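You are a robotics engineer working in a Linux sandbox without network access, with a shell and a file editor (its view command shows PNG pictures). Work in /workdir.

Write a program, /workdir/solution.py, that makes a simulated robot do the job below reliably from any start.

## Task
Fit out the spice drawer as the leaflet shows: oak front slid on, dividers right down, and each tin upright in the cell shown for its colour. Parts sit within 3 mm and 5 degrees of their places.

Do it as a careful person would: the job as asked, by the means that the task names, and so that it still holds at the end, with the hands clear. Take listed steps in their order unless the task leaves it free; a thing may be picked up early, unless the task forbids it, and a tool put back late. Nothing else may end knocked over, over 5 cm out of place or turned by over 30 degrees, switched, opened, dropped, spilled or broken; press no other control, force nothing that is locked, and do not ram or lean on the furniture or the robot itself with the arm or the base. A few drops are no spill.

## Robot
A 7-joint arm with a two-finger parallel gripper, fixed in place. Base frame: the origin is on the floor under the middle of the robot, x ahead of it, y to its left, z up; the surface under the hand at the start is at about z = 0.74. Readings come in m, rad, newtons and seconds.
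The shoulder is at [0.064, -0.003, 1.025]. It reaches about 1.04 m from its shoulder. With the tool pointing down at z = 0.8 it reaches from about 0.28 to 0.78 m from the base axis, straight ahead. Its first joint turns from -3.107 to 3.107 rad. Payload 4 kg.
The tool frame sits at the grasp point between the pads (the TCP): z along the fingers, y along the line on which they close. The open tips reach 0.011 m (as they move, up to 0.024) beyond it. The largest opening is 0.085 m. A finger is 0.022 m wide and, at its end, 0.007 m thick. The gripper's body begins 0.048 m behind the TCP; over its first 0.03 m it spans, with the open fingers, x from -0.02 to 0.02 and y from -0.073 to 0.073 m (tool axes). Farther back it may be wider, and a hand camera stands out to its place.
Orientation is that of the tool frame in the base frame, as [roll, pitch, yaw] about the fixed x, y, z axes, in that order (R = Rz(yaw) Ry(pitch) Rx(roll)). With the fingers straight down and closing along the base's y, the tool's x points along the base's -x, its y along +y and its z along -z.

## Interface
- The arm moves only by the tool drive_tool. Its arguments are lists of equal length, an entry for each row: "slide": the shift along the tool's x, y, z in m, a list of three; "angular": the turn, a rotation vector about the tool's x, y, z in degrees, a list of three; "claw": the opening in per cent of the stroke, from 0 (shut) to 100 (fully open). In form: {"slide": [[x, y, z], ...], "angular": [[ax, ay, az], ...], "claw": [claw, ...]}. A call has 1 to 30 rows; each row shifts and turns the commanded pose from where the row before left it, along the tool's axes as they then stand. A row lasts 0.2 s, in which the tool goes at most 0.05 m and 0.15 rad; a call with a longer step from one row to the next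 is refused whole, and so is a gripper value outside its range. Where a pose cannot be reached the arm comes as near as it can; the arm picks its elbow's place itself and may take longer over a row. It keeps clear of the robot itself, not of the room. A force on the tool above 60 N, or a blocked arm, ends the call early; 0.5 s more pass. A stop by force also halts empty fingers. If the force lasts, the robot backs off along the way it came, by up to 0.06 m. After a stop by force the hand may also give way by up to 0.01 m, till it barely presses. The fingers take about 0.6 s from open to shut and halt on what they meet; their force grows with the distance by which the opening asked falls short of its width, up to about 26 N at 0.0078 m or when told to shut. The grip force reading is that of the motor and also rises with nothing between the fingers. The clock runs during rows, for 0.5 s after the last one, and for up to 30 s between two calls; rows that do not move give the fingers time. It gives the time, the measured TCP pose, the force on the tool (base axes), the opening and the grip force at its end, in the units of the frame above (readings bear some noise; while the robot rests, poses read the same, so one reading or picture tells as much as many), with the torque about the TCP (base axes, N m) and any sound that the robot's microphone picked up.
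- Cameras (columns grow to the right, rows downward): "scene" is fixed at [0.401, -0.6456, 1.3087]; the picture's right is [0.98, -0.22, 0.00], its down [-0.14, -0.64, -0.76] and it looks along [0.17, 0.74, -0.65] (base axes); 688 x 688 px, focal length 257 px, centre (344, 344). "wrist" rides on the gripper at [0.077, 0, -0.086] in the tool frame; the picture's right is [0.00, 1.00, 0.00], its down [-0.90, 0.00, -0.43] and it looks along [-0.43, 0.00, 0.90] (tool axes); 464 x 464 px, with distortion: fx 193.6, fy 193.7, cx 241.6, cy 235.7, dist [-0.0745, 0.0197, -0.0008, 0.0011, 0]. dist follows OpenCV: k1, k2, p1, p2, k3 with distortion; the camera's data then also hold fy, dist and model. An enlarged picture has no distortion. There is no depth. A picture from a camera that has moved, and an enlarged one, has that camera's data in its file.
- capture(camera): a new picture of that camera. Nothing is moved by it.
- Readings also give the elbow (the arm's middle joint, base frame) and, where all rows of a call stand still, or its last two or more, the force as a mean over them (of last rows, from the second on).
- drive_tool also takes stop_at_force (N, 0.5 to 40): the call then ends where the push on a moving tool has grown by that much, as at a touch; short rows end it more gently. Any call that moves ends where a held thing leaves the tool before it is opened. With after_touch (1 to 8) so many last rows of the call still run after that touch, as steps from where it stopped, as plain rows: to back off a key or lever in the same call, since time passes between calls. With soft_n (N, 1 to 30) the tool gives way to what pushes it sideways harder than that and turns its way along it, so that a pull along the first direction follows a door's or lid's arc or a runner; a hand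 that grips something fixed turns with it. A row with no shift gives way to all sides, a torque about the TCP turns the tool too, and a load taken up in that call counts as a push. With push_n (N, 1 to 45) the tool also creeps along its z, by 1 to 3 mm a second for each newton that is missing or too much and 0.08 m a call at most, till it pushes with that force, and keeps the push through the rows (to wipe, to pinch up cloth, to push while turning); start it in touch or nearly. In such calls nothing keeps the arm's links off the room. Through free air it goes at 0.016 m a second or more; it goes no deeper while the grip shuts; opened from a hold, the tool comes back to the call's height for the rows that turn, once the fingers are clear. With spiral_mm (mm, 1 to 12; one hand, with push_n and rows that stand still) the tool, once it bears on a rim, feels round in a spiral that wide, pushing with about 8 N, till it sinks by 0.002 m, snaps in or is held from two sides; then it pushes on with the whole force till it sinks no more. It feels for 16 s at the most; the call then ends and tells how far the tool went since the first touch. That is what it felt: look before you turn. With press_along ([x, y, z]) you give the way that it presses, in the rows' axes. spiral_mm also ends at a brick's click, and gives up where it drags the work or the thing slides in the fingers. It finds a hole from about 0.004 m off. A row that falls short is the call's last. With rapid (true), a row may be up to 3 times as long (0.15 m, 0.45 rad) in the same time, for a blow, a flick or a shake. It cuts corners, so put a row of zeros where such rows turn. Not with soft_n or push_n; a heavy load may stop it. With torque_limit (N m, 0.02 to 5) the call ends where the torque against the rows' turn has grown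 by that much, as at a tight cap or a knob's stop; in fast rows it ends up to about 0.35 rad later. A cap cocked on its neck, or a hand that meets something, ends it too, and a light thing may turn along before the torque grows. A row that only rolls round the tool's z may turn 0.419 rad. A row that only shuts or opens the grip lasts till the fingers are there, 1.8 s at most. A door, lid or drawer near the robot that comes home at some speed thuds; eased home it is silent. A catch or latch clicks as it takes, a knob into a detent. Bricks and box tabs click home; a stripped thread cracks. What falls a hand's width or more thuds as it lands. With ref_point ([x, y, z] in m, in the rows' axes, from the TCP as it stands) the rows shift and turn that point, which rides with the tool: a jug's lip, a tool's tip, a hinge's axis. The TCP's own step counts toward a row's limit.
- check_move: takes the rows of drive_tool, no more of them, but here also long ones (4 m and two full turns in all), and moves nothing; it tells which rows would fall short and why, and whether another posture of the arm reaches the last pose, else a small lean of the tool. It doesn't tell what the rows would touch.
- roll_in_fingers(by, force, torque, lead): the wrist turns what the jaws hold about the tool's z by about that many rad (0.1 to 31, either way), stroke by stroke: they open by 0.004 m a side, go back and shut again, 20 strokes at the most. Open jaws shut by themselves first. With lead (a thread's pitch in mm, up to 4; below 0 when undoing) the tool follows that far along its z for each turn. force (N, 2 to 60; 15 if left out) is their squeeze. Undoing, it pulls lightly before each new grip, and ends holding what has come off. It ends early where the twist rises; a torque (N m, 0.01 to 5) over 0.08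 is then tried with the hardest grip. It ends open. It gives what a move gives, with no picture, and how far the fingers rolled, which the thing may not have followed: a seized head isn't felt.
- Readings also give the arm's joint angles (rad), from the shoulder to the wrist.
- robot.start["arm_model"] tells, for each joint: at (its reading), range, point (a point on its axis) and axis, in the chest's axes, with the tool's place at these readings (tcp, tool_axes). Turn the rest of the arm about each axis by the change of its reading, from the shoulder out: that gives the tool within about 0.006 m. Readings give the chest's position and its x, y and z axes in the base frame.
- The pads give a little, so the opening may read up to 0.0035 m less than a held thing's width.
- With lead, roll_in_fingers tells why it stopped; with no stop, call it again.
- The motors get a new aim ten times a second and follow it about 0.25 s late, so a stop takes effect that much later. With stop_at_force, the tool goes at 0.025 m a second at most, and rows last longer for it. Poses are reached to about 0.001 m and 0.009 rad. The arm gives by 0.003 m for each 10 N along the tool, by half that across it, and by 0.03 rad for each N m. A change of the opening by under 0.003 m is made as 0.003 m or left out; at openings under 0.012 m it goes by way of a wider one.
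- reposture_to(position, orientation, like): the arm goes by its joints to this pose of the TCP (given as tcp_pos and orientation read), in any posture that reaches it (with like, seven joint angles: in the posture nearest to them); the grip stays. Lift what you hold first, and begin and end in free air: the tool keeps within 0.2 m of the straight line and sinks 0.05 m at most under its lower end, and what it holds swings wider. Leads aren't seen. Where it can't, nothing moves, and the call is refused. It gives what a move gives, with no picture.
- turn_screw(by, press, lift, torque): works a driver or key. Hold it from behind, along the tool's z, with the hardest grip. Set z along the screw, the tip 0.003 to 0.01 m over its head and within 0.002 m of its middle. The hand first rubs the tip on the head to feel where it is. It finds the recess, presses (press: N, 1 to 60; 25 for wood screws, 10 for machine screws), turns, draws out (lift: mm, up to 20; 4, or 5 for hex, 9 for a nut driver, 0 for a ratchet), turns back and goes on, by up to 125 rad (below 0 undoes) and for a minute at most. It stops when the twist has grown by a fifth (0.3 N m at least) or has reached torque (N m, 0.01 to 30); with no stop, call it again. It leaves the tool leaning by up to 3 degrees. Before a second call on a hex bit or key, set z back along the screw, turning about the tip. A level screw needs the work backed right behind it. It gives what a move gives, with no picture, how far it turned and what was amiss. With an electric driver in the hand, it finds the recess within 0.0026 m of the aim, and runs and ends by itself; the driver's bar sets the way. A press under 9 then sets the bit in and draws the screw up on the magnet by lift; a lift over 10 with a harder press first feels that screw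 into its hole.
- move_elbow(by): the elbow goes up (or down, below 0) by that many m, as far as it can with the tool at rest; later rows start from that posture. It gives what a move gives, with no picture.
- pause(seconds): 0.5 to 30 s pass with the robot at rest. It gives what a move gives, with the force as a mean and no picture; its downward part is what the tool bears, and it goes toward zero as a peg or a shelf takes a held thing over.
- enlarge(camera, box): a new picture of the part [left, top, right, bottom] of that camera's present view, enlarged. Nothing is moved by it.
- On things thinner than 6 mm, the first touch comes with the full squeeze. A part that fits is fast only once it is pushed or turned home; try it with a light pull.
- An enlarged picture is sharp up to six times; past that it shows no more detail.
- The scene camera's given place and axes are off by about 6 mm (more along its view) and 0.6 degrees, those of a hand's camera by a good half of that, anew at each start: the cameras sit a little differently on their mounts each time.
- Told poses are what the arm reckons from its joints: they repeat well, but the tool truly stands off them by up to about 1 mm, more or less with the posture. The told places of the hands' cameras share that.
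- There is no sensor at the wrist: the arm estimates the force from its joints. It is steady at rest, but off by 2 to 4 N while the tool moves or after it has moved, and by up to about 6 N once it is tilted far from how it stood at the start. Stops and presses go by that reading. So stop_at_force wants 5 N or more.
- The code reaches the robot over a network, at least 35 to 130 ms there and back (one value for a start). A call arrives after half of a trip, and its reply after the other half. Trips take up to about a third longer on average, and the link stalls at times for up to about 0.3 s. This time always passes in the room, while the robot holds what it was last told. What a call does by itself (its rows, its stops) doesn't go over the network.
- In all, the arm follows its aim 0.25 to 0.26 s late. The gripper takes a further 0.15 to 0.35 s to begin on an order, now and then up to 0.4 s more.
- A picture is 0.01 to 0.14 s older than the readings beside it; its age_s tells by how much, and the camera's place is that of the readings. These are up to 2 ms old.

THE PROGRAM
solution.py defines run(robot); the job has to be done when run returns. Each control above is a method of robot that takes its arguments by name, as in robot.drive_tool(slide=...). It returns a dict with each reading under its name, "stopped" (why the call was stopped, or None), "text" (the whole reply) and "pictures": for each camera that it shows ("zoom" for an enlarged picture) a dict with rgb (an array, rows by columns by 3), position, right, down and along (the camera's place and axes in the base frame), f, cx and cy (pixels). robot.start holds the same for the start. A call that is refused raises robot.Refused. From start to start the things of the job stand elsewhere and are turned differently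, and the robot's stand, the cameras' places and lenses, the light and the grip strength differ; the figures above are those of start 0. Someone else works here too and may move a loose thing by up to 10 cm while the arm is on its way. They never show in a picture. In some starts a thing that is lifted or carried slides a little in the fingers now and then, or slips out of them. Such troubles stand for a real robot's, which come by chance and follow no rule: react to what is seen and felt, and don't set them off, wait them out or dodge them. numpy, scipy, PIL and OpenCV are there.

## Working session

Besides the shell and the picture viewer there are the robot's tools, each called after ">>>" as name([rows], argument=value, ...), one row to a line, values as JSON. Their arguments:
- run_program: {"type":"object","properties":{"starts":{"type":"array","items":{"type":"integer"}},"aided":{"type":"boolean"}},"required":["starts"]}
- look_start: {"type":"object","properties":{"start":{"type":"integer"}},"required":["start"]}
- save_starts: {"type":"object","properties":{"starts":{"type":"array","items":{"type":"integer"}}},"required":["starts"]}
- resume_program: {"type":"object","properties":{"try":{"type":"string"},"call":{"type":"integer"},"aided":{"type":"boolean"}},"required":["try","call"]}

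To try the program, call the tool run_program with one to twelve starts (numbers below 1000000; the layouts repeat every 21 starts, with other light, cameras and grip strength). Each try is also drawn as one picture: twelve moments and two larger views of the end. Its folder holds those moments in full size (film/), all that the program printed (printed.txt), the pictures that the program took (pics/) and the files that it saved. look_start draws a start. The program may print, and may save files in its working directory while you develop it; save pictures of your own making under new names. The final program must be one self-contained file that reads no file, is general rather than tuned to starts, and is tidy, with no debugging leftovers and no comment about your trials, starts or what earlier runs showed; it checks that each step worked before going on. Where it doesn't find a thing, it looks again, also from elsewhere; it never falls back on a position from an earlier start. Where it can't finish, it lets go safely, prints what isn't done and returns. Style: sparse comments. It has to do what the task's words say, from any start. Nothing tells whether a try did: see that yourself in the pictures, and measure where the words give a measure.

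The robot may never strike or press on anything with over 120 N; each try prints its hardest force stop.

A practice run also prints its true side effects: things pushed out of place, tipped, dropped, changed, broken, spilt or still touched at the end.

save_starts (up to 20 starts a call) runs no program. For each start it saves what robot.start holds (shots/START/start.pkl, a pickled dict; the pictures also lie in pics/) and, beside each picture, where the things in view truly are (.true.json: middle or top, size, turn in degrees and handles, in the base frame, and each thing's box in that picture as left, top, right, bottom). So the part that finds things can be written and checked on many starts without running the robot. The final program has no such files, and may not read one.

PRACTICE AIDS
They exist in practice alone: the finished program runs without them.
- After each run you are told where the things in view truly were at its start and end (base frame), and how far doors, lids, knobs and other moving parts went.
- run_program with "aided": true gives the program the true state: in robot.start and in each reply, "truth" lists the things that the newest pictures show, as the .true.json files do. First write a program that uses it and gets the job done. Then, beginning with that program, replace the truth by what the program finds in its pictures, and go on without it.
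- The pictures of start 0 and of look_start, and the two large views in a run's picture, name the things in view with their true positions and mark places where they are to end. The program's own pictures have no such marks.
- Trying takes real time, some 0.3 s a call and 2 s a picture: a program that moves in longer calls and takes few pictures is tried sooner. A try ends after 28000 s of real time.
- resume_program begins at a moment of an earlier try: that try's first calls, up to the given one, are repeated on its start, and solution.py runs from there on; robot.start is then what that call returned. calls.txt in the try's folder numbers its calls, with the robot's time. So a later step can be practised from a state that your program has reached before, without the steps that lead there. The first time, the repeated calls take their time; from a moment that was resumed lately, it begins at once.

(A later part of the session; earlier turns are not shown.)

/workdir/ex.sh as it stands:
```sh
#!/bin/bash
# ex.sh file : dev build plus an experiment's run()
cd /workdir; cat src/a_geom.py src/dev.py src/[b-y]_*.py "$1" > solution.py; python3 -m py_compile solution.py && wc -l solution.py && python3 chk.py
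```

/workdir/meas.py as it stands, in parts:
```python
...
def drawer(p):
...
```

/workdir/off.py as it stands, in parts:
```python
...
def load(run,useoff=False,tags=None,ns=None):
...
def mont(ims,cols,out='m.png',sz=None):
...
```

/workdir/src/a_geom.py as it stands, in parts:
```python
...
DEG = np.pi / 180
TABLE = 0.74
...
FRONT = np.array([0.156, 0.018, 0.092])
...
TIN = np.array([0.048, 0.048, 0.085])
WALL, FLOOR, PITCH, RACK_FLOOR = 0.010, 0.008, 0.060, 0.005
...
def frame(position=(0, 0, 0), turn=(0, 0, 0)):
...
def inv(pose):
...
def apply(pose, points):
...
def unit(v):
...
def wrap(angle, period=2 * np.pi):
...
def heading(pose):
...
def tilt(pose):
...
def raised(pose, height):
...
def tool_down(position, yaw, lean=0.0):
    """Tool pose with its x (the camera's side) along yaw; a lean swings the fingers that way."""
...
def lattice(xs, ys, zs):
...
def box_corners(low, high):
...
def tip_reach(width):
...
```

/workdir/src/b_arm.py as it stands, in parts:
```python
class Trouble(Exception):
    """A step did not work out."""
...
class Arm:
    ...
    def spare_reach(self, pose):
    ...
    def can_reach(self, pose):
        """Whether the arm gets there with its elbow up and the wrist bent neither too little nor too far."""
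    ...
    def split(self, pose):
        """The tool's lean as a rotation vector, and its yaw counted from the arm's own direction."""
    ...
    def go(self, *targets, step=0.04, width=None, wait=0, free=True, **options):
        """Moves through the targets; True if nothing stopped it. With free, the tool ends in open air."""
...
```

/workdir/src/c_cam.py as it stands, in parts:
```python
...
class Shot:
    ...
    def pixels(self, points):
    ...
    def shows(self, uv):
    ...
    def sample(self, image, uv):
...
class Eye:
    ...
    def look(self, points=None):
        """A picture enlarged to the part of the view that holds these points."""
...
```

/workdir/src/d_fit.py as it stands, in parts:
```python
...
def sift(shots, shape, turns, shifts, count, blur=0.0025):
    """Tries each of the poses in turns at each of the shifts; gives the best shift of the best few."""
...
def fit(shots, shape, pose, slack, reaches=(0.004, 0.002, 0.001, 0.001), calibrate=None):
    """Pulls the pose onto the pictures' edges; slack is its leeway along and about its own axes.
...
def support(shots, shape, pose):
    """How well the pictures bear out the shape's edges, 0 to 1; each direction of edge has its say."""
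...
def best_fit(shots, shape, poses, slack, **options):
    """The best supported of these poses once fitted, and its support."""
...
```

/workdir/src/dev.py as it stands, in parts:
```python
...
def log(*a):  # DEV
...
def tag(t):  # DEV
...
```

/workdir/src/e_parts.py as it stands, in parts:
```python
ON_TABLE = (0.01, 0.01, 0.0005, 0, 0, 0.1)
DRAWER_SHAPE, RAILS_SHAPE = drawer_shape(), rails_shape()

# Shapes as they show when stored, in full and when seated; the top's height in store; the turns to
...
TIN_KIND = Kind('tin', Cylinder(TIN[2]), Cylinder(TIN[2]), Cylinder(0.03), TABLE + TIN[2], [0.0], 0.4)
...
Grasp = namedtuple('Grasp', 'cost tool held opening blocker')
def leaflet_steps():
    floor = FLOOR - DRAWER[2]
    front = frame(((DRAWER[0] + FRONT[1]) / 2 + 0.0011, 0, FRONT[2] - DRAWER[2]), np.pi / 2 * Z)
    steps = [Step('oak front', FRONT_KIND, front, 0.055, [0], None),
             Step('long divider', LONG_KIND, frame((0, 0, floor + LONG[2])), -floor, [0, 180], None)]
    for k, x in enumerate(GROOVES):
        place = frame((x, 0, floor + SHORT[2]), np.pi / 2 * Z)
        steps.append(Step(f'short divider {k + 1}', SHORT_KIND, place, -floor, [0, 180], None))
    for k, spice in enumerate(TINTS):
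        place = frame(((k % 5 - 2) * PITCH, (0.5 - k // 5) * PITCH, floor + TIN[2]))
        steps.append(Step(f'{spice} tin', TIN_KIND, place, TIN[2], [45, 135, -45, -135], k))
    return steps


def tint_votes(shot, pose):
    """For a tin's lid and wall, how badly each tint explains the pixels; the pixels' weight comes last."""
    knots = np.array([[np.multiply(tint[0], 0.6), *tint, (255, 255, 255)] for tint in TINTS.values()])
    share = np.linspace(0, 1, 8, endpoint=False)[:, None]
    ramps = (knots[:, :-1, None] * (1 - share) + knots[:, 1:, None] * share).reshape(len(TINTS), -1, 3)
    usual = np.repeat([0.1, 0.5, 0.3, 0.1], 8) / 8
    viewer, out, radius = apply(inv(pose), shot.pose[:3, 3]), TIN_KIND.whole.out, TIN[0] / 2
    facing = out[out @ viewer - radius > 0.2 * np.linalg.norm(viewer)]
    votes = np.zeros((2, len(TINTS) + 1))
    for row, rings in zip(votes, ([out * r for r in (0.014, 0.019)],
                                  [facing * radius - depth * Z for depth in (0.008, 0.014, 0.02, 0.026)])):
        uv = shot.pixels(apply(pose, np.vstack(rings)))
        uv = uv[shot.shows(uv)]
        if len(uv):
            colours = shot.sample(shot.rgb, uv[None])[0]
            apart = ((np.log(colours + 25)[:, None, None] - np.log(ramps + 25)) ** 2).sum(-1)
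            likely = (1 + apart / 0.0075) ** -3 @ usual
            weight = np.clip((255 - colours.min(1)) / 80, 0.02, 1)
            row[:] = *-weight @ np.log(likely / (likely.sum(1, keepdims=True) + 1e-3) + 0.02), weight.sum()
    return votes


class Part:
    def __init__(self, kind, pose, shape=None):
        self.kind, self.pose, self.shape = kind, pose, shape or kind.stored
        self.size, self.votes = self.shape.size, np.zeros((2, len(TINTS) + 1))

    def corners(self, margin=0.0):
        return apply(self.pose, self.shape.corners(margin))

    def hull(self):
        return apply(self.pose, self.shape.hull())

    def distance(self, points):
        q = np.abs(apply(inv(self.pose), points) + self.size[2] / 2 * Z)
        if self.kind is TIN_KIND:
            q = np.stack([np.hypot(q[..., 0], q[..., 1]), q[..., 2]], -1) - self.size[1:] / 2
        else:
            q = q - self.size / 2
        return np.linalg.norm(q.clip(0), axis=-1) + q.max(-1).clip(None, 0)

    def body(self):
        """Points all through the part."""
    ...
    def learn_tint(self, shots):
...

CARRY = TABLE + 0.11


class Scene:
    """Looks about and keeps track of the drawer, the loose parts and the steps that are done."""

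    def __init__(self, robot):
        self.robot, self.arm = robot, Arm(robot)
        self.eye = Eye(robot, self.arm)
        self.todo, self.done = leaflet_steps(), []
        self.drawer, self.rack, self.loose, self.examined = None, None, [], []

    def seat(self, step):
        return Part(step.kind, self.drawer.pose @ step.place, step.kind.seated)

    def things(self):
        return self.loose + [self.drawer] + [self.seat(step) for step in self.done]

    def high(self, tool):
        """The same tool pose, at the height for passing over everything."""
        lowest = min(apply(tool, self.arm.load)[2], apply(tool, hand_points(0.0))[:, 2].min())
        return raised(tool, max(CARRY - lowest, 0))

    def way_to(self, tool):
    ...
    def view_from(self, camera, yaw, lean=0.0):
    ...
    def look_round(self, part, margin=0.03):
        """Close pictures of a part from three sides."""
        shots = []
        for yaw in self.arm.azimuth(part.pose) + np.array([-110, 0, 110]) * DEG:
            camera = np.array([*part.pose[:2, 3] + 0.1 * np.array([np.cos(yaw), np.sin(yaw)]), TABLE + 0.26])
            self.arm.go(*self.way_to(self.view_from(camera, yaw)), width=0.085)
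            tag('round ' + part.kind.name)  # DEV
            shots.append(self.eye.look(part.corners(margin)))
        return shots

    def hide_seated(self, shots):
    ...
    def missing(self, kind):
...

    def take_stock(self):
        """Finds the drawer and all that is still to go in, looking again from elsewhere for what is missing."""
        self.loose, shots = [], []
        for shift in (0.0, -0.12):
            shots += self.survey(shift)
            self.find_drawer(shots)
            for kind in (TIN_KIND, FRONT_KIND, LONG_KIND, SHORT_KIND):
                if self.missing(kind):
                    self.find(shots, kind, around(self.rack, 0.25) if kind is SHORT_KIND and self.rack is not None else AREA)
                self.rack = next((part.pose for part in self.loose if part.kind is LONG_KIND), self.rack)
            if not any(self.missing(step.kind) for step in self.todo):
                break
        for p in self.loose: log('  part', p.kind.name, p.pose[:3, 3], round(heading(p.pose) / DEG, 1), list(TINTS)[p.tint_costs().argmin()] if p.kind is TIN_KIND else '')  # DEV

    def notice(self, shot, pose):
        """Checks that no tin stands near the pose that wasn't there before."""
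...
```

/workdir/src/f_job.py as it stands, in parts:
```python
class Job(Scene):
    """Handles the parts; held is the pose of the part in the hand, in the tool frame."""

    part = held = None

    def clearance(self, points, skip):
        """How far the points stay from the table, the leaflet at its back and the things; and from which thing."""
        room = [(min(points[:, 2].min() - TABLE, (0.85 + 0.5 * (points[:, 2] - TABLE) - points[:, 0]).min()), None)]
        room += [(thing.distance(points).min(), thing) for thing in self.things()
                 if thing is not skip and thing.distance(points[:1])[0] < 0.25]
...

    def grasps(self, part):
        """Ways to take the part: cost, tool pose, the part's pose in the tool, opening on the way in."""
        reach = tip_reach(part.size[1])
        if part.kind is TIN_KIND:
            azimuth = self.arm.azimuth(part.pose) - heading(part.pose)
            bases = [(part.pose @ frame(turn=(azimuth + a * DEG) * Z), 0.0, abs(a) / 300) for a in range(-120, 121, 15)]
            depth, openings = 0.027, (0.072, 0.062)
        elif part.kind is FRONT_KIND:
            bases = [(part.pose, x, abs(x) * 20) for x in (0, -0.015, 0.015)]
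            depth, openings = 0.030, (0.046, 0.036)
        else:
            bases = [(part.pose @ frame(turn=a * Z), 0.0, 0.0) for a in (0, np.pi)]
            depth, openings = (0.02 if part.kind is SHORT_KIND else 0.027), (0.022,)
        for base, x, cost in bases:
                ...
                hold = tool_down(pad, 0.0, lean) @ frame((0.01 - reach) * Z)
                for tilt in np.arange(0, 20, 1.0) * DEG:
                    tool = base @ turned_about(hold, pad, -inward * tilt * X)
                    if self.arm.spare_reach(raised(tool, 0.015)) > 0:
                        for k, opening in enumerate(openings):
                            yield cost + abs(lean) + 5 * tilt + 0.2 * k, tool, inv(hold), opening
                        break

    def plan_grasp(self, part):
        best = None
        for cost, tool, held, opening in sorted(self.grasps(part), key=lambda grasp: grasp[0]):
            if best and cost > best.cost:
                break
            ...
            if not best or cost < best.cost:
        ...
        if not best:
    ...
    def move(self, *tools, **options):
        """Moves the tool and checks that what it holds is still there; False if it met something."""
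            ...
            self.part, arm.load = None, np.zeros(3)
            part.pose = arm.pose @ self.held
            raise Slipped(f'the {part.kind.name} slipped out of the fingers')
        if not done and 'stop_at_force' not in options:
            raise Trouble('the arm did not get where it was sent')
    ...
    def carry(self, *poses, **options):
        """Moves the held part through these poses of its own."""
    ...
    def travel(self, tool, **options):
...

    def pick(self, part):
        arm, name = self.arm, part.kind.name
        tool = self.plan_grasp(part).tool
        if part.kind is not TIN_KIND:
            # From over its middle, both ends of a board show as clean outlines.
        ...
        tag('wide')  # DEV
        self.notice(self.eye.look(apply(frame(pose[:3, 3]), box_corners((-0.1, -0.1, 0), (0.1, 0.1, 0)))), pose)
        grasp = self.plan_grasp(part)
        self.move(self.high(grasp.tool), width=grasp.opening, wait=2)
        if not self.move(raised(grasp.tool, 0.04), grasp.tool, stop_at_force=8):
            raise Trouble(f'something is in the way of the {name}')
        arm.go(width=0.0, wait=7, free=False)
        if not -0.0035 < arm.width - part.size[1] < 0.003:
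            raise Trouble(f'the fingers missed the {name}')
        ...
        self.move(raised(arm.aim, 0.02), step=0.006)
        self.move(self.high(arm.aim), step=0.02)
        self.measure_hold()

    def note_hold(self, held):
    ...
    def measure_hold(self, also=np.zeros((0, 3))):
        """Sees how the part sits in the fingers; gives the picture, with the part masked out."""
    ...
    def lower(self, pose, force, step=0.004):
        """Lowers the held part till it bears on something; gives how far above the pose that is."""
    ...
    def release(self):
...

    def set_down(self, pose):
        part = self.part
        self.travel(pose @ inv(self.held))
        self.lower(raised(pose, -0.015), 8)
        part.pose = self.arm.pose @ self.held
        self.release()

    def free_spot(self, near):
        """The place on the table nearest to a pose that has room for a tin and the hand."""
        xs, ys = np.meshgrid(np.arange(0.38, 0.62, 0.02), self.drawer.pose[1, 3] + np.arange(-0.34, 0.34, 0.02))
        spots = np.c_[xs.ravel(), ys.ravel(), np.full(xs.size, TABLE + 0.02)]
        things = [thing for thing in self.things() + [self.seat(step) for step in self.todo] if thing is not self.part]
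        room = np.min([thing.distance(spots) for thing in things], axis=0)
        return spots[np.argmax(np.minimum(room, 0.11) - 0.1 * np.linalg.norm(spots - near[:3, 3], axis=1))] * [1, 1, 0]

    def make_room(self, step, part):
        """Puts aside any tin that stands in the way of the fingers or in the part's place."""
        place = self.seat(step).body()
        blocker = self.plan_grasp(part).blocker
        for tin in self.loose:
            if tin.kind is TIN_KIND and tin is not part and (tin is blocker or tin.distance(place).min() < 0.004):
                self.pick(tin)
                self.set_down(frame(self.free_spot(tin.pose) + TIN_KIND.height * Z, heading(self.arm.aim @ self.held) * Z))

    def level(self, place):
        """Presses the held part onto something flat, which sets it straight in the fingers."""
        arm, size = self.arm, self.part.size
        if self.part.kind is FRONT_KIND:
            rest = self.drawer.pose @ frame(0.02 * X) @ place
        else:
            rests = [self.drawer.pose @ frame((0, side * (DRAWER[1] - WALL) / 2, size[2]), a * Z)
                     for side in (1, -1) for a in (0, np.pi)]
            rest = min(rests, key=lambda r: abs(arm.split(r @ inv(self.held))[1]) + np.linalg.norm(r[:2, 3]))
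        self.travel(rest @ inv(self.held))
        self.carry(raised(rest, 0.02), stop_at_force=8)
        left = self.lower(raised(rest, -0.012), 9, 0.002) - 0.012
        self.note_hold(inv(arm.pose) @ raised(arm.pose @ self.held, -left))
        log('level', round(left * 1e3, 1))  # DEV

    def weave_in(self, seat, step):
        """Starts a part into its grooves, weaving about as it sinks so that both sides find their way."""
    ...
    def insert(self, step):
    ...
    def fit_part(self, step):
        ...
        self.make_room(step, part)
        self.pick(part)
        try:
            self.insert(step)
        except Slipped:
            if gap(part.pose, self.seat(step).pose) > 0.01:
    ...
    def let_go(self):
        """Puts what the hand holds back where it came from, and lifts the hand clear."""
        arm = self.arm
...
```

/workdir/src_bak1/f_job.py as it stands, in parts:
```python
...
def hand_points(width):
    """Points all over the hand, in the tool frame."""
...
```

View /workdir/runs/017_start3/film.png

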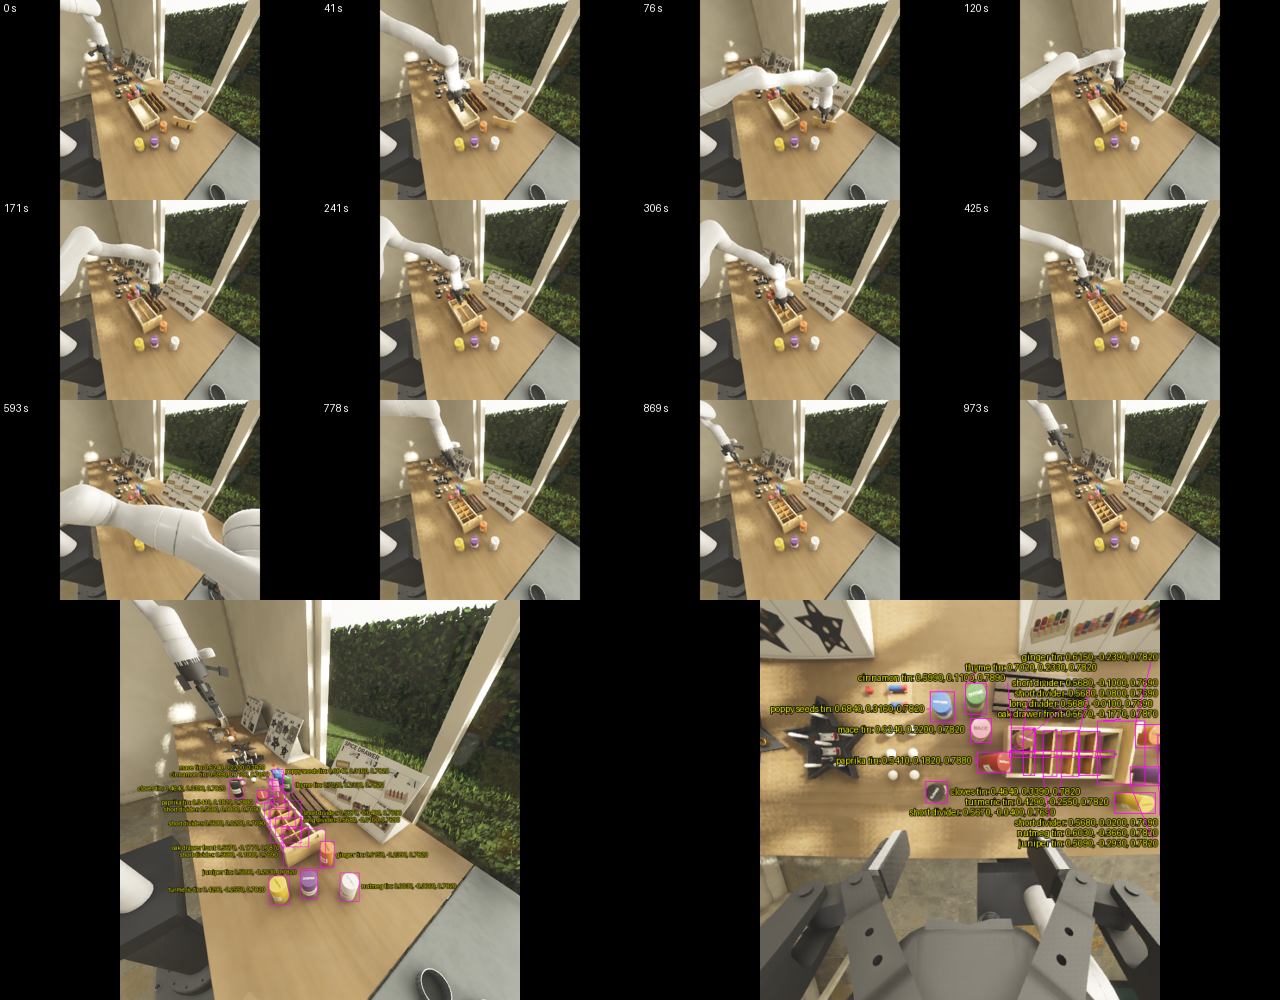

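```bash
cd /workdir && cat runs/017_start3/printed.txt; python3 res.py runs/017_start*; cat dev/e3.py; grep -n "TROUBLE" -B14 runs/017_start3/log.txt | head -60 | cut -c1-220
```

```text
cinnamon tin: the tin slipped out of the fingers
paprika tin: the tin slipped out of the fingers
paprika tin: the paprika tin is not to be found
paprika tin: the paprika tin is not to be found
paprika tin: the paprika tin is not to be found
paprika tin: the paprika tin is not to be found
paprika tin: the paprika tin is not to be found
Not done: paprika tin, turmeric tin, thyme tin, cloves tin, ginger tin, poppy seed tin, mace tin, nutmeg tin, juniper tin
017_start1 t 724.1 | press 1.1 -0.8 -0.7 -0.7 -0.9 -0.9 | retry ['long divider', 'short divider 2']
   off 1.5 0.3 0.5 0.4 0.0 0.2 1.7 0.6 1.8 0.8 1.3 1.0 1.5 1.9 1.1 1.3 1.2 1.1 2.1 1.5 | min sup pre 0.47 hold 0.42 dr 0.44 insp 0.42 margin 4.4 closer 0
017_start3 t 973.3 | press -0.3 -2.1 -2.2 -1.9 -2.4 -2.2 | retry []
   off 1.2 0.8 0.1 0.3 0.3 0.5 0.4 | min sup pre 0.53 hold 0.16 dr 0.56 insp 0.45 margin 4.3 closer 16
    TROUBLE 367.1 the tin slipped out of the fingers
    TROUBLE 434.4 the tin slipped out of the fingers
    TROUBLE 535.5 the paprika tin is not to be found
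    TROUBLE 643.8 the paprika tin is not to be found
    TROUBLE 748.8 the paprika tin is not to be found
    TROUBLE 854.7 the paprika tin is not to be found
    TROUBLE 966.0 the paprika tin is not to be found
017_start4 t 806.7 | press 1.5 -0.4 -0.5 -0.4 -0.2 -0.4 | retry []
   off 0.7 1.4 2.2 0.3 0.5 0.1 2.2 1.0 2.3 1.9 1.8 2.0 1.4 1.6 1.0 0.7 1.0 3.4 2.9 2.3 1.8 1.7 1.0 1.4 1.6 1.3 | min sup pre 0.05 hold 0.47 dr 0.42 insp 0.46 margin 5.4 closer 0
    TROUBLE 493.4 the tin is no longer where it was
017_start7 t 647.8 | press 1.4 -0.6 -0.3 -0.5 -0.3 -0.4 | retry []
   off 1.6 0.7 0.8 0.8 0.4 0.2 1.0 1.1 1.2 0.6 0.3 0.8 1.5 0.7 1.3 0.6 1.5 0.4 | min sup pre 0.54 hold 0.49 dr 0.40 insp 0.39 margin 3.7 closer 0

def run(robot):
    job = Job(robot); arm = job.arm
    sc = robot.start['pictures']['scene']; C = camera_pose(sc)
    q = apply(inv(C), [0.93, -0.05, 0.8]); u = q[:2]/q[2]*sc['f'] + [sc['cx'], sc['cy']]
    l, t = (u - 85).astype(int).tolist()
    cv2.imwrite('leaf.png', robot.enlarge(camera='scene', box=[l, t, l+170, t+170])['pictures']['zoom']['rgb'][..., ::-1])
    shots = job.survey(); job.find_drawer(shots)
    arm.go(raised(arm.aim, 0.1), job.view_from(np.array([0.72, job.drawer.pose[1, 3], 1.15]), 0, 55 * DEG))
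    tag('leaf'); job.eye.look(box_corners((0.86, job.drawer.pose[1, 3] - 0.3, 0.74), (1.0, job.drawer.pose[1, 3] + 0.3, 0.9)))
302-grasp tin 0.0 [0.6094 0.3136 0.8194] yaw 30 lean [ 0.  0. -0.] 0.072
303-grasp tin 0.0 [0.6094 0.3136 0.8194] yaw 30 lean [ 0.  0. -0.] 0.072
304-   go 357.4 [0.6094 0.3136 0.874 ] miss [ 0.449 -0.17  -0.2  ] [-0.262 -0.402  0.21 ] F [ 1.8 -0.9  0.6] w 0.08  
305-== pre tin
306-   shot 47 pre tin
307-pre [0.6083 0.3138 0.8254] moved [-1.057  0.214  0.007] 0.0 support 0.64
308-== wide
309-   shot 48 wide
310-grasp tin 0.0 [0.6083 0.3138 0.8195] yaw 30 lean [ 0.  0. -0.] 0.072
311-   go 358.9 [0.6083 0.3138 0.874 ] miss [0.406 0.416 0.1  ] [-0.023 -0.229  0.389] F [1.1 0.  0.9] w 0.072  
312-   go 361.7 [0.6083 0.3138 0.8195] miss [-0.094  0.916  0.05 ] [-0.091 -0.172 -0.126] F [0.5 0.7 1. ] w 0.072  
313-   go 364.3 [0.6083 0.3139 0.8195] miss [0.118 0.801 0.543] [-0.08  -0.15  -0.111] F [0.6 0.9 1. ] w 0.0476  
314-   go 365.7 [0.6083 0.3139 0.8395] miss [0.318 0.301 0.343] [-0.08  -0.15  -0.111] F [1.4 1.  0.2] w 0.0476  
315-   go 367.1 [0.6083 0.3139 0.9296] miss [  0.678  -0.737 -22.336] [-0.07   0.04  -0.097] F [1.4 0.3 0.3] w 0.0192  stopped in row 4: the held thing left the tool; the commanded pose is now the measured one
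316:TROUBLE 367.1 the tin slipped out of the fingers
--
390-grasp tin 0.0 [0.5383 0.2059 0.8194] yaw 23 lean [ 0.  0. -0.] 0.072
391-grasp tin 0.0 [0.5383 0.2059 0.8194] yaw 23 lean [ 0.  0. -0.] 0.072
392-   go 424.4 [0.5383 0.2059 0.874 ] miss [-0.536  0.968 -1.   ] [-0.206 -0.172 -0.199] F [ 1.2  1.1 -0.1] w 0.0803  
393-== pre tin
394-   shot 62 pre tin
395-pre [0.5378 0.206  0.8253] moved [-0.53   0.062  0.037] -0.0 support 0.63
396-== wide
397-   shot 63 wide
398-grasp tin 0.0 [0.5378 0.206  0.8194] yaw 23 lean [ 0.  0. -0.] 0.072
399-   go 426.4 [0.5378 0.206  0.874 ] miss [-0.506  0.007 -1.   ] [ 0.034 -0.115 -0.284] F [ 0.9  1.4 -0.1] w 0.0724  
400-   go 429.2 [0.5378 0.206  0.8194] miss [-0.406  0.207 -1.117] [ 0.034 -0.115 -0.398] F [ 2.6 -0.4  0.1] w 0.0724  
401-   go 431.6 [0.5378 0.206  0.8193] miss [-0.355  0.181 -0.677] [ 0.03  -0.1   -0.005] F [ 1.7 -0.3  0. ] w 0.0476  
402-   go 433.0 [0.5378 0.206  0.8393] miss [-0.255  0.281 -0.177] [ 0.03  -0.1   -0.005] F [ 1.1  0.7 -0.1] w 0.0476  
403-   go 434.4 [0.5377 0.2061 0.9283] miss [ -0.424  -0.054 -19.165] [-0.031  0.084  0.053] F [1.4 0.3 0.5] w 0.0  stopped in row 5: the held thing left the tool; the commanded pose is now the measured one
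404:TROUBLE 434.4 the tin slipped out of the fingers
--
486-   go 535.5 [0.4826 0.2517 1.0793] miss [ 1.846 -0.981 -0.601] [-0.014 -0.082  0.224] F [-0.3 -0.9 -0.4] w 0.0852  
487-== survey
488-   shot 88 survey
489-drawer far [ 0.5681 -0.011   0.7994] 0.57
490-find tin [0.68 0.57 0.69 0.58 0.71 0.52 0.61 0.52 0.27]
491-  part tin [0.6241 0.219  0.8254] 0.0 mace
492-  part tin [ 0.6025 -0.367   0.8254] -0.0 nutmeg
493-  part tin [ 0.429  -0.2558  0.8252] -0.0 turmeric
494-  part tin [0.6847 0.3144 0.8253] 0.0 poppy seed
495-  part tin [ 0.6154 -0.2398  0.8253] 0.0 ginger
496-  part tin [ 0.5087 -0.2937  0.8253] -0.0 juniper
497-  part tin [0.7033 0.2306 0.8254] -0.0 thyme
498-  part tin [0.4634 0.3388 0.8251] 0.0 cloves
499-choose paprika tin margin 4.3
500:TROUBLE 535.5 the paprika tin is not to be found
--
582-   go 643.8 [0.4826 0.2517 1.0793] miss [-0.854  0.319 -0.201] [-0.435 -0.082 -0.   ] F [ 1.7  0.4 -0.8] w 0.0852  
583-== survey
584-   shot 113 survey
585-drawer far [ 0.5681 -0.0109  0.7995] 0.57
586-find tin [0.68 0.71 0.57 0.72 0.6  0.61 0.52 0.52 0.28]
587-  part tin [0.6245 0.2189 0.8254] 0.0 mace
588-  part tin [ 0.6023 -0.3669  0.8254] 0.0 nutmeg
589-  part tin [ 0.4288 -0.256   0.8252] -0.0 turmeric
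590-  part tin [0.6849 0.3145 0.8254] -0.0 poppy seed
591-  part tin [ 0.6151 -0.2396  0.8253] 0.0 ginger
592-  part tin [ 0.5084 -0.2938  0.8252] 0.0 juniper
593-  part tin [0.7035 0.2306 0.8254] -0.0 thyme
```

```bash
cd /workdir && grep "shot" runs/017_start7/log.txt | awk '{print $2,$3,$4,$5}' | tr '\n' ';' | cut -c1-1500; python3 - <<'E'
from off import *
S,eye=load('runs/017_start7',True,tags=['pre tin'])
S2,eye=load('runs/017_start3',True,tags=['round'])
mont([s.rgb.astype(np.uint8) for s in S[:10]+S2[:5]],5,sz=260)
E
```

```text
1 survey  ;2 survey  ;3 survey  ;4 survey  ;5 survey  ;6 survey  ;7 survey  ;8 survey  ;9 drawer  ;10 drawer  ;11 drawer  ;12 drawer  ;13 pre oak front;14 wide  ;15 held oak front;16 place  ;17 held oak front;18 after oak front;19 pre long divider;20 wide  ;21 held long divider;22 held long divider;23 after long divider;24 pre short divider;25 wide  ;26 held short divider;27 held short divider;28 after short divider;29 pre short divider;30 wide  ;31 held short divider;32 held short divider;33 after short divider;34 pre short divider;35 wide  ;36 held short divider;37 held short divider;38 after short divider;39 pre short divider;40 wide  ;41 held short divider;42 held short divider;43 after short divider;44 pre tin ;45 wide  ;46 held tin ;47 held tin ;48 after cinnamon tin;49 pre tin ;50 wide  ;51 held tin ;52 held tin ;53 after paprika tin;54 pre tin ;55 wide  ;56 held tin ;57 held tin ;58 after turmeric tin;59 pre tin ;60 wide  ;61 held tin ;62 held tin ;63 after thyme tin;64 pre tin ;65 wide  ;66 held tin ;67 held tin ;68 after cloves tin;69 pre tin ;70 wide  ;71 held tin ;72 held tin ;73 after ginger tin;74 pre tin ;75 wide  ;76 held tin ;77 held tin ;78 after poppy seed;79 after poppy seed;80 pre tin ;81 wide  ;82 held tin ;83 held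 tin ;84 after mace tin;85 pre tin ;86 wide  ;87 held tin ;88 held tin ;89 after nutmeg tin;90 pre tin ;91 wide  ;92 held tin ;93 held tin ;94 after juniper tin;95 after juniper tin;
```

View /workdir/m.png

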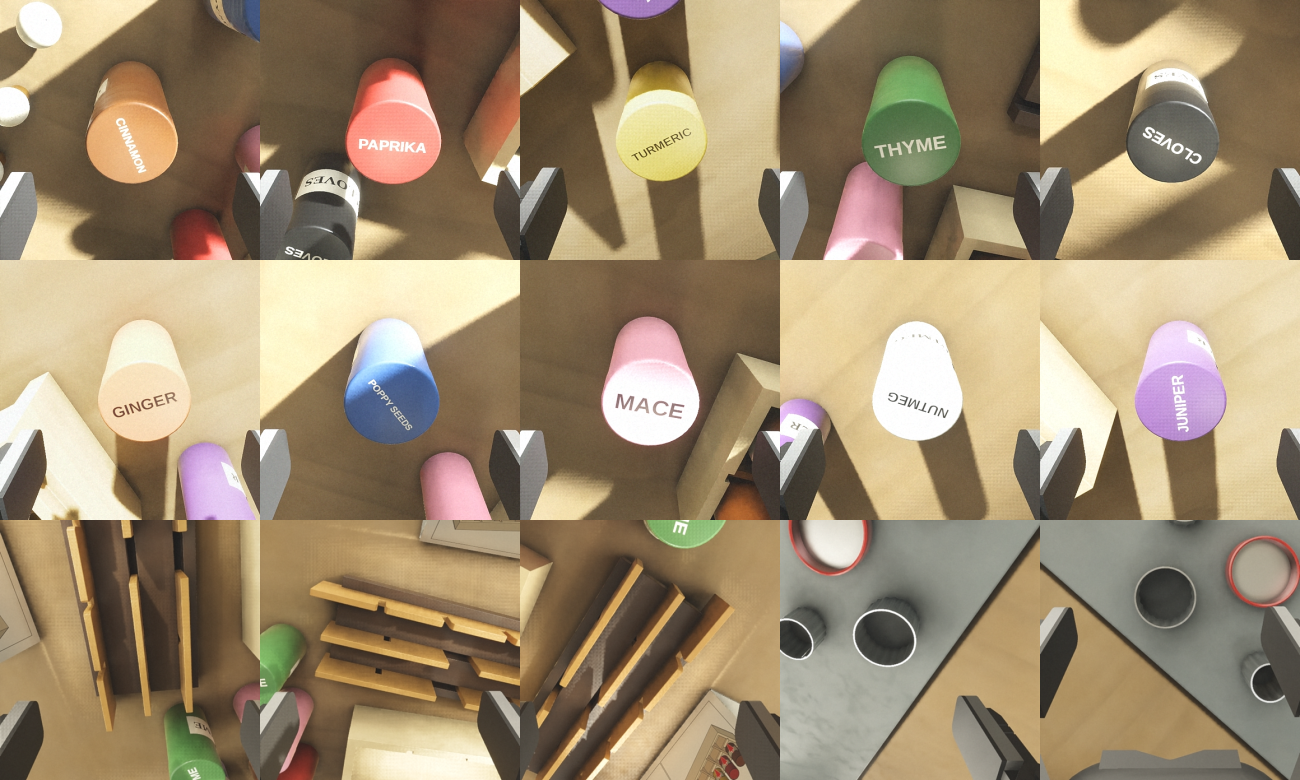

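```bash
cd /workdir && cp -r src src_bak2 && python3 - <<'E'
import re
p='src/e_parts.py'; s=open(p).read()

s=s.replace("""ON_TABLE = (0.01, 0.01, 0.0005, 0, 0, 0.1)
""","""ON_TABLE = (0.01, 0.01, 0.0005, 0, 0, 0.1)
ANY_WAY = (0.01, 0.01, 0.01, 0.3, 0.3, 0.1)
""")

s=s.replace('''class Part:
    def __init__''','''def lettering(shots, pose):
    """How strongly lettering shows on the end of a tin that the pose takes for its lid; None if no shot shows it."""
    span = np.linspace(-0.02, 0.02, 41)
    disc = np.dstack([*np.meshgrid(span, span), np.zeros((41, 41))])
    inner = np.linalg.norm(disc, axis=2) < 0.016
    best, marks = 0.0, None
    for shot in shots:
        viewer, uv = apply(inv(pose), shot.pose[:3, 3]), shot.pixels(apply(pose, disc))
        detail = unit(viewer)[2] * shot.f / np.linalg.norm(viewer) * 0.001
        if unit(viewer)[2] > 0.3 and detail > max(best, 0.6) and shot.shows(uv)[inner].all():
            lid = shot.sample(shot.smooth, uv).astype(np.uint8)
            strokes = np.abs(lid.astype(float) - cv2.medianBlur(lid, 11)).max(2)
            best, marks = detail, np.percentile(strokes[inner], 92)
    return marks


def lying(position, yaw, lean, spin=0.0):
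    """A tin whose lid is tipped by lean towards yaw, with its middle over the position and resting at that height."""
    pose = frame(turn=yaw * Z) @ frame(turn=lean * Y) @ frame(TIN[2] / 2 * Z, spin * Z)
    return frame(position - apply(pose, TIN_KIND.whole.hull())[:, 2].min() * Z) @ pose


def upended(pose):
    return pose @ frame(-TIN[2] * Z, np.pi * Y)


class Part:
    def __init__''')

s=s.replace('''    def distance(self, points):
        q = np.abs''','''    def middle(self):
        return apply(self.pose, -self.size[2] / 2 * Z)

    def tipped(self):
        return tilt(self.pose) > 3 * DEG

    def distance(self, points):
        q = np.abs''')

s=s.replace('''    for row, rings in zip(votes, ([out * r for r in (0.014, 0.019)],
''','''    for row, rings in zip(votes, ([out[:len(out) * int(unit(viewer)[2] > 0.2)] * r for r in (0.014, 0.019)],
''')

s=s.replace('''CARRY = TABLE + 0.11


class Scene:
    """Looks about and keeps track of the drawer, the loose parts and the steps that are done."""
''','''class Scene:
    """Looks about and keeps track of the drawer, the loose parts and the steps that are done.

    part is the one in the hand and held its pose in the tool frame; last is where one was last handled.
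    """
''')
s=s.replace('''        self.drawer, self.rack, self.loose, self.examined = None, None, [], []
''','''        self.drawer = self.rack = self.span = self.part = self.held = self.last = None
        self.loose, self.examined = [], []
''')
s=s.replace('''        return self.loose + [self.drawer] + [self.seat(step) for step in self.done]

    def high(self, tool):
        """The same tool pose, at the height for passing over everything."""
        lowest = min(apply(tool, self.arm.load)[2], apply(tool, hand_points(0.0))[:, 2].min())
        return raised(tool, max(CARRY - lowest, 0))
''','''        return [part for part in self.loose if part is not self.part] + [self.drawer] + [self.seat(step) for step in self.done]

    def clearance(self, points, skip=None):
        """How far the points stay from the table, the leaflet at its back and the things; and from which thing."""
        room = [(min(points[:, 2].min() - TABLE, (0.85 + 0.5 * (points[:, 2] - TABLE) - points[:, 0]).min()), None)]
        room += [(thing.distance(points).min(), thing) for thing in self.things()
                 if thing is not skip and thing.distance(points[:1])[0] < 0.25]
        return min(room, key=lambda r: r[0])

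    def high(self, tool):
        """The same tool pose, at the height for passing over everything."""
        top = max([TABLE + FLOOR + TIN[2]] + [part.hull()[:, 2].max() for part in self.loose if part is not self.part])
        lowest = apply(tool, hand_points(0.0))[:, 2].min()
        if self.part:
            lowest = min(lowest, apply(tool @ self.held, self.part.shape.hull())[:, 2].min())
        return raised(tool, max(top + 0.017 - lowest, 0))
''')

s=s.replace('''        """Close pictures of a part from three sides."""
        shots = []
        for yaw in self.arm.azimuth(part.pose) + np.array([-110, 0, 110]) * DEG:
            camera = np.array([*part.pose[:2, 3] + 0.1 * np.array([np.cos(yaw), np.sin(yaw)]), TABLE + 0.26])
            self.arm.go(*self.way_to(self.view_from(camera, yaw)), width=0.085)
            tag('round ' + part.kind.name)  # DEV
            shots.append(self.eye.look(part.corners(margin)))
        return shots
''','''        """Close pictures of a part from three sides; of a tipped tin, two of them show its ends."""
        azimuth, shots = self.arm.azimuth(part.pose), []
        sides, out, up = np.array([-110, 0, 110]) * DEG, 0.1, 0.18
        if part.kind is TIN_KIND and part.tipped():
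            end = wrap(np.arctan2(*part.pose[1::-1, 2]) - azimuth + np.pi / 2, np.pi) - np.pi / 2
            sides, out = np.clip(end + np.array([0, 90, 180]) * DEG, -160 * DEG, 160 * DEG), 0.17
        for yaw in azimuth + sides:
            above = np.array([*part.middle()[:2], max(part.hull()[:, 2].max(), TABLE + 0.05) + up])
            views = [self.view_from(above + r * np.array([np.cos(yaw), np.sin(yaw), 0]), yaw) for r in (out, 0.1, 0.05)]
            view = next((v for v in views if np.hypot(*v[:2, 3]) > 0.3 and self.arm.spare_reach(v) > -0.03), views[1])
            self.arm.go(*self.way_to(view), width=0.085)
            tag('round ' + part.kind.name)  # DEV
            shots.append(self.eye.look(part.corners(margin)))
        return shots
''')

s=s.replace('''    def take_stock(self):''','''    def tin_near(self, shots, spot, reach, skip=None):
        """The tin that shows best near a spot, whichever way it lies or leans, and its support."""
        shape, span = TIN_KIND.whole, np.arange(-reach, reach + 0.001, 0.005)
        spot = np.array([*spot[:2], TABLE])
        turns = [lying(spot, yaw, lean) for lean in np.arange(0, 91, 15) * DEG
                 for yaw in np.linspace(0, 2 * np.pi, int(24 * np.sin(lean)) + 1, endpoint=False)]
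        tins = [thing for thing in self.things() if thing.kind is TIN_KIND and thing is not skip]
        shifts = lattice(span, span, (0.002, 0.014, 0.055, 0.093))
        middles = spot + shifts + 0.03 * Z
        shifts = shifts[np.all([tin.distance(middles) > 0.012 for tin in tins]
                               + [(shifts[:, 2] < 0.06) | (self.drawer.distance(middles) < 0.08)], axis=0)]
        poses = [fit(shots, shape, pose, ANY_WAY, (0.008, 0.004, 0.002, 0.001)) for pose in sift(shots, shape, turns, shifts, 12)]
        poses = [pose for pose in poses if all(tin.distance(apply(pose, -TIN[2] / 2 * Z)) > 0.015 for tin in tins)]
        return best_fit(shots, shape, poses, ANY_WAY, reaches=(0.001,))

    def examine(self, tin):
        """Looks closely at a tin that is not standing on the table, to see how it lies and where its lid is."""
        shots = self.look_round(tin, 0.04)
        pose, score = self.tin_near(shots, tin.middle(), 0.04, tin)
        log('examine', None if pose is None else (apply(pose, -TIN[2] / 2 * Z), tilt(pose) / DEG), score)  # DEV
        if score > 0.35:
            ends = [pose, upended(pose)]
            marks = [lettering(shots, end) for end in ends]
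            log('marks', marks)  # DEV
            tin.pose = ends[np.argmax([LETTERS + end[2, 2] if mark is None else mark for end, mark in zip(ends, marks)])]
            tin.learn_tint(shots)
        return score > 0.35

    def find_tipped(self, shots):
        """Adds missing tins that have fallen, searching outwards from where a part was last handled."""
        spots = lattice(np.arange(0.4, 0.9, 0.15), np.arange(-0.525, 0.55, 0.15), [TABLE])
        if self.last is not None:
            spots = [self.last] + sorted(spots, key=lambda spot: np.linalg.norm(spot - self.last))
        for spot in spots:
            while self.missing(TIN_KIND):
                pose, score = self.tin_near(shots, spot, 0.08)
                log('tipped', spot, round(score, 2))  # DEV
                tin = Part(TIN_KIND, pose)
                if score < 0.33 or not self.examine(tin):
                    break
                self.loose.append(tin)

    def take_stock(self):''')

s=s.replace('''            if not any(self.missing(step.kind) for step in self.todo):
                break
''','''            self.find_tipped(shots)
            if not any(self.missing(step.kind) for step in self.todo):
                break
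        ys = [thing.pose[1, 3] for thing in self.things()]
        self.span = self.span or (min(ys), max(ys))
''')
s=s.replace("DRAWER_SHAPE, RAILS_SHAPE =","LETTERS = 15\nDRAWER_SHAPE, RAILS_SHAPE =")
open(p,'w').write(s)

p='src/f_job.py'; s=open(p).read()
a=s.index('    """Handles the parts; held'); b=s.index('    def grasps(self, part):')
s=s[:a]+'''    """Handles the parts."""

    def side_grasps(self, tin):
        """Like grasps, for a tipped tin: the jaws close on the level, and the hand had best be near the lid."""
        yaw, lean = np.arctan2(*tin.pose[1::-1, 2]), tilt(tin.pose)
        for spin in np.arange(0, 360, 15) * DEG:
            base = frame(tin.pose[:3, 3], yaw * Z) @ frame(turn=lean * Y) @ frame(turn=spin * Z)
            for slant, depth in itertools.product(np.arange(-180, 180, 7.5) * DEG, (0.03, 0.042, 0.055)):
                hold = tin_hold(slant, depth)
                tool = base @ hold
                if abs(base[2, 1]) < 0.3 and tool[2, 2] < -0.64 and abs((depth - TIN[2] / 2) * np.cos(slant) + 0.011) < 0.022 + 0.02 * np.sin(slant) ** 2 and self.arm.can_reach(tool):
                    cost = 2 * (abs(slant) > STANDS) + 1.5 * max(-np.cos(slant), 0) + 0.3 * abs(slant) + 0.3 * (1 + tool[2, 2])
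                    for k, opening in enumerate((0.078, 0.064)):
                        yield cost + abs(self.arm.split(tool)[1]) / 10 + 0.2 * k, tool, inv(hold), opening

'''+s[b:]
open(p,'w').write(s)
E
```

```text
(no output)
```

```bash
cd /workdir && python3 - <<'E'
p='src/f_job.py'; s=open(p).read()
a=s.index('class Job(Scene):'); b=s.index('    def grasps(self, part):')
s='''def side_hold(slant, depth):
    """The tool's pose in a tin's frame, slanted against its axis, with the pads so far below its lid."""
    return tool_down((0, 0, -depth), 0.0, slant) @ frame((0.01 - tip_reach(TIN[0])) * Z)


def can_stand(held):
    return held[2, 2] < -np.cos(65 * DEG)


class Job(Scene):
    """Handles the parts."""

    def side_grasps(self, tin):
        """Like grasps, for a tipped tin: the jaws close on the level, and the hand had best be near the lid."""
        axis = frame(tin.pose[:3, 3], np.arctan2(*tin.pose[1::-1, 2]) * Z) @ frame(turn=tilt(tin.pose) * Y)
        bases = [axis @ frame(turn=spin * Z) for spin in np.arange(0, 360, 15) * DEG]
        for slant, depth in itertools.product(np.arange(-180, 180, 7.5) * DEG, (0.017, 0.03, 0.042, 0.055, 0.068)):
            hold = side_hold(slant, depth)
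            if tin.distance(apply(axis @ hold, hand_points(0.06))).min() < 0.004:
                continue
            cost = 2 * (not can_stand(hold)) + 0.3 * abs(slant) + 10 * abs(depth - 0.0425 + 0.02 * np.cos(slant))
            for tool in (base @ hold for base in bases if abs(base[2, 1]) < 0.3):
                yaw = abs(self.arm.split(tool)[1])
                if tool[2, 2] < -0.64 and yaw < 150 * DEG and self.arm.can_reach(tool):
                    for k, opening in enumerate((0.078, 0.064)):
                        yield cost + tool[2, 2] + 1 + yaw / 10 + 0.2 * k, tool, inv(hold), opening

'''+s[b:]
s=s.replace('''        for cost, tool, held, opening in sorted(self.grasps(part), key=lambda grasp: grasp[0]):
''','''        grasps = self.side_grasps(part) if part.kind is TIN_KIND and part.tipped() else self.grasps(part)
        for cost, tool, held, opening in sorted(grasps, key=lambda grasp: grasp[0]):
''')
s=s.replace("for tilt in np.arange(0, 20, 1.0) * DEG:","for tip in np.arange(0, 20, 1.0) * DEG:").replace("-inward * tilt * X","-inward * tip * X").replace("+ 5 * tilt +","+ 5 * tip +")
s=s.replace('''            part.pose = arm.pose @ self.held
            raise Slipped''','''            part.pose = arm.pose @ self.held
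            self.last = part.middle()
            raise Slipped''')
s=s.replace('''    def pick(self, part):
        arm, name = self.arm, part.kind.name
        tool = self.plan_grasp(part).tool
''','''    def locate(self, part):
        """Looks at a standing part from where the hand will come down on it."""
        name, tool = part.kind.name, self.plan_grasp(part).tool
''')
s=s.replace('''        self.notice(self.eye.look(apply(frame(pose[:3, 3]), box_corners((-0.1, -0.1, 0), (0.1, 0.1, 0)))), pose)
        grasp = self.plan_grasp(part)
        self.move(self.high(grasp.tool), width=grasp.opening, wait=2)
''','''        self.notice(self.eye.look(apply(frame(pose[:3, 3]), box_corners((-0.1, -0.1, 0), (0.1, 0.1, 0)))), pose)

    def pick(self, part):
        arm, name, grasp = self.arm, part.kind.name, self.plan_grasp(part)
        self.last = part.middle()
        self.travel(grasp.tool, width=grasp.opening, wait=2)
''')
s=s.replace('''        self.move(self.high(arm.aim), step=0.02)
        self.measure_hold()
''','''        self.move(self.high(arm.aim), step=0.02)
''')
a=s.index('    def set_down(self, pose):'); b=s.index('    def level(self, place):')
s=s[:a]+'''    def set_down(self, pose):
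        part = self.part
        self.travel(pose @ inv(self.held))
        self.carry(raised(pose, 0.05), stop_at_force=8)
        self.lower(raised(pose, -0.015), 8)
        part.pose, self.last = pose, pose[:3, 3]
        self.release()

    def free_spots(self):
        """Places on the table among the job's things, those first that are roomy and near."""
        spots = lattice(np.arange(0.41, 0.66, 0.03), np.arange(self.span[0] + 0.04, self.span[1] - 0.07, 0.03), [TABLE])
        things = self.things() + [self.seat(step) for step in self.todo]
        room = np.min([thing.distance(spots + 0.02 * Z) for thing in things], axis=0)
        merit = np.minimum(room, 0.1) - 0.05 * np.linalg.norm(spots - self.arm.aim[:3, 3], axis=1)
        return spots[[k for k in np.argsort(-merit) if room[k] > 0.05]]

    def put_aside(self):
        """Sets the held tin down where there is room: upright if the grip allows, else on its side to be taken anew."""
        arm, lean = self.arm, 0.0 if can_stand(self.held) else np.pi / 2
        for spot in self.free_spots():
            ways = []
            for yaw, spin in itertools.product(np.arange(0, 360, 15) * DEG, (0, np.pi) if lean else (0,)):
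                pose = lying(spot, yaw, lean, spin)
                tools = [pose @ inv(self.held)] + [lying(spot, yaw, lean, np.pi) @ side_hold(-52.5 * DEG, 0.03)] * bool(lean)
                turn = max(abs(arm.split(tool)[1]) for tool in tools)
                if turn < 140 * DEG and all(t[2, 2] < -0.4 and arm.can_reach(t) and arm.can_reach(self.high(t)) for t in tools):
                    ways.append((turn, pose, np.vstack([apply(tool, hand_points(0.078)) for tool in tools])))
            for _, pose, points in sorted(ways, key=lambda way: way[0]):
                if self.clearance(points)[0] > 0.007:
                    log('aside', pose[:3, 3], tilt(pose) / DEG, 'lean', arm.split(pose @ inv(self.held)))  # DEV
                    return self.set_down(pose)
        raise Trouble('there is no room to put a tin down')

    def stand_up(self, tin):
        for _ in range(4):
            self.pick(tin)
            self.put_aside()
            if not self.examine(tin):
                break
            if not tin.tipped():
                return
        raise Trouble('a tin that has fallen does not stand yet')

    def make_room(self, step, part):
        """Stands fallen tins up, and puts aside any tin that is in the way of the fingers or in the part's place."""
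        tins = [tin for tin in self.loose if tin.kind is TIN_KIND]
        for tin in sorted(filter(Part.tipped, tins), key=lambda tin: -tin.middle()[2]):
            self.stand_up(tin)
        place, blocker = self.seat(step).body(), self.plan_grasp(part).blocker
        for tin in tins:
            if tin is not part and (tin is blocker or tin.distance(place).min() < 0.004):
                self.locate(tin)
                self.pick(tin)
                self.put_aside()

'''+s[b:]
s=s.replace('''        self.pick(part)
        try:
            self.insert(step)
''','''        self.locate(part)
        self.pick(part)
        try:
            self.measure_hold()
            self.insert(step)
''')
s=s.replace('''            if self.part:
                self.set_down(frame(self.part.pose[:3, 3], heading(self.arm.aim @ self.held) * Z) if self.part.kind is TIN_KIND
                              else min((self.part.pose @ frame(turn=a * Z) for a in (0, np.pi)),
                                       key=lambda pose: abs(arm.split(pose @ inv(self.held))[1])))
''','''            if self.part and self.part.kind is TIN_KIND:
                self.put_aside()
            elif self.part:
                self.set_down(min((self.part.pose @ frame(turn=a * Z) for a in (0, np.pi)),
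                                  key=lambda pose: abs(arm.split(pose @ inv(self.held))[1])))
''')
s=s.replace('"""Puts what the hand holds back where it came from, and lifts the hand clear."""','"""Puts down what the hand holds, a board where it came from, and lifts the hand clear."""')
s=s.replace("+ 0.0011, 0, FRONT","+ 0.0011, 0, FRONT")
open(p,'w').write(s)
E
cat > dev/e4.py <<'E'

def spill(job, tin, pose, slant):
    """Dev: takes a standing tin with a slanted hold and lets it go at the pose."""
    arm = job.arm; job.locate(tin)
    best = None
    for a in np.arange(0, 360, 15) * DEG:
        hold = side_hold(slant, 0.03); tool = tin.pose @ frame(turn=a * Z) @ hold
        if arm.can_reach(tool) and abs(arm.split(tool)[1]) < 2.4:
            room = job.clearance(apply(tool, hand_points(0.072)), tin)[0]
            if not best or room > best[0]: best = room, Grasp(0, tool, inv(hold), 0.072, None)
    log('spill room', best[0])
    plan = job.plan_grasp; job.plan_grasp = lambda part: best[1]
    job.pick(tin); job.plan_grasp = plan
    job.travel(pose @ inv(job.held)); job.carry(pose, step=0.01, stop_at_force=8); job.release(); arm.go(job.high(arm.aim))


def run(robot):
    job = Job(robot); arm = job.arm
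    job.todo = job.todo[6:]
    job.take_stock()
    tins = sorted(job.loose, key=lambda t: t.pose[0, 3])
    d = job.drawer.pose[:3, 3]
    # one lying in the open, one dropped against the drawer's near wall
    spill(job, tins[0], raised(lying(np.array([0.42, d[1] - 0.07, TABLE]), 100 * DEG, 90 * DEG, np.pi), 0.004), -50 * DEG)
    job.loose.remove(tins[0])
    spill(job, tins[1], raised(lying(np.array([d[0] - 0.085, d[1] + 0.09, TABLE]), -80 * DEG, 90 * DEG, np.pi), 0.07), -65 * DEG)
    job.take_stock()
    for tin in [t for t in job.loose if t.tipped()]:
        job.stand_up(tin)
    job.take_stock()
E
./ex.sh dev/e4.py
```

```text
1400 solution.py
unused: []
```

```bash
cd /workdir && sed -i '/job.todo = job.todo\[6:\]/d; s/tins = sorted(job.loose, key/tins = sorted([t for t in job.loose if t.kind is TIN_KIND], key/' dev/e4.py && ./ex.sh dev/e4.py
```

```text
1399 solution.py
unused: []
```

>>> run_program(starts=[7], aided=true)

```text
start 7: the program ran to its end; ended at 395 s after 159 calls; force stops 0; side effects: none; picture: runs/018_start7/film.png
truly, at the start (base frame, m): oak drawer front middle [0.698, -0.365, 0.786], turned 13.0 degrees; long divider middle [0.793, -0.048, 0.767], turned -91.0 degrees; short divider middle [0.716, -0.122, 0.767], turned -91.0 degrees; short divider middle [0.719, 0.03, 0.767], turned -91.0 degrees; short divider middle [0.754, -0.123, 0.767], turned -91.0 degrees; short divider middle [0.757, 0.029, 0.767], turned -91.0 degrees; cinnamon tin middle [0.614, 0.286, 0.782], turned -131.0 degrees; paprika tin middle [0.52, 0.169, 0.782], turned -74.0 degrees; turmeric tin middle [0.43, -0.26, 0.782], turned -96.0 degrees; thyme tin middle [0.708, 0.159, 0.782], turned -66.0 degrees; cloves tin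 middle [0.431, 0.187, 0.782], turned 85.0 degrees; ginger tin middle [0.628, -0.302, 0.782], turned -100.0 degrees; poppy seeds tin middle [0.71, 0.257, 0.782], turned -122.0 degrees; mace tin middle [0.62, 0.165, 0.782], turned -84.0 degrees; nutmeg tin middle [0.484, -0.418, 0.782], turned 26.0 degrees; juniper tin middle [0.506, -0.302, 0.782], turned -27.0 degrees
truly, at the end (base frame, m): oak drawer front middle [0.698, -0.365, 0.786], turned 13.0 degrees; long divider middle [0.793, -0.048, 0.767], turned -91.0 degrees; short divider middle [0.716, -0.122, 0.767], turned -91.0 degrees; short divider middle [0.719, 0.03, 0.767], turned -91.0 degrees; short divider middle [0.754, -0.123, 0.767], turned -91.0 degrees; short divider middle [0.757, 0.029, 0.767], turned -91.0 degrees; cinnamon tin middle [0.614, 0.286, 0.782], turned -131.0 degrees; paprika tin middle [0.52, 0.169, 0.782], turned -74.0 degrees; turmeric tin middle [0.41, -0.108, 0.782], turned -6.0 degrees; thyme tin middle [0.708, 0.159, 0.782], turned -66.0 degrees; cloves tin middle [0.41, 0.132, 0.782], turned -13.0 degrees; ginger tin middle [0.628, -0.302, 0.782], turned -100.0 degrees; poppy seeds tin middle [0.71, 0.257, 0.782], turned -122.0 degrees; mace tin middle [0.62, 0.165, 0.782], turned -84.0 degrees; nutmeg tin middle [0.484, -0.418, 0.782], turned 26.0 degrees; juniper tin middle [0.506, -0.302, 0.782], turned -27.0 degrees
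```

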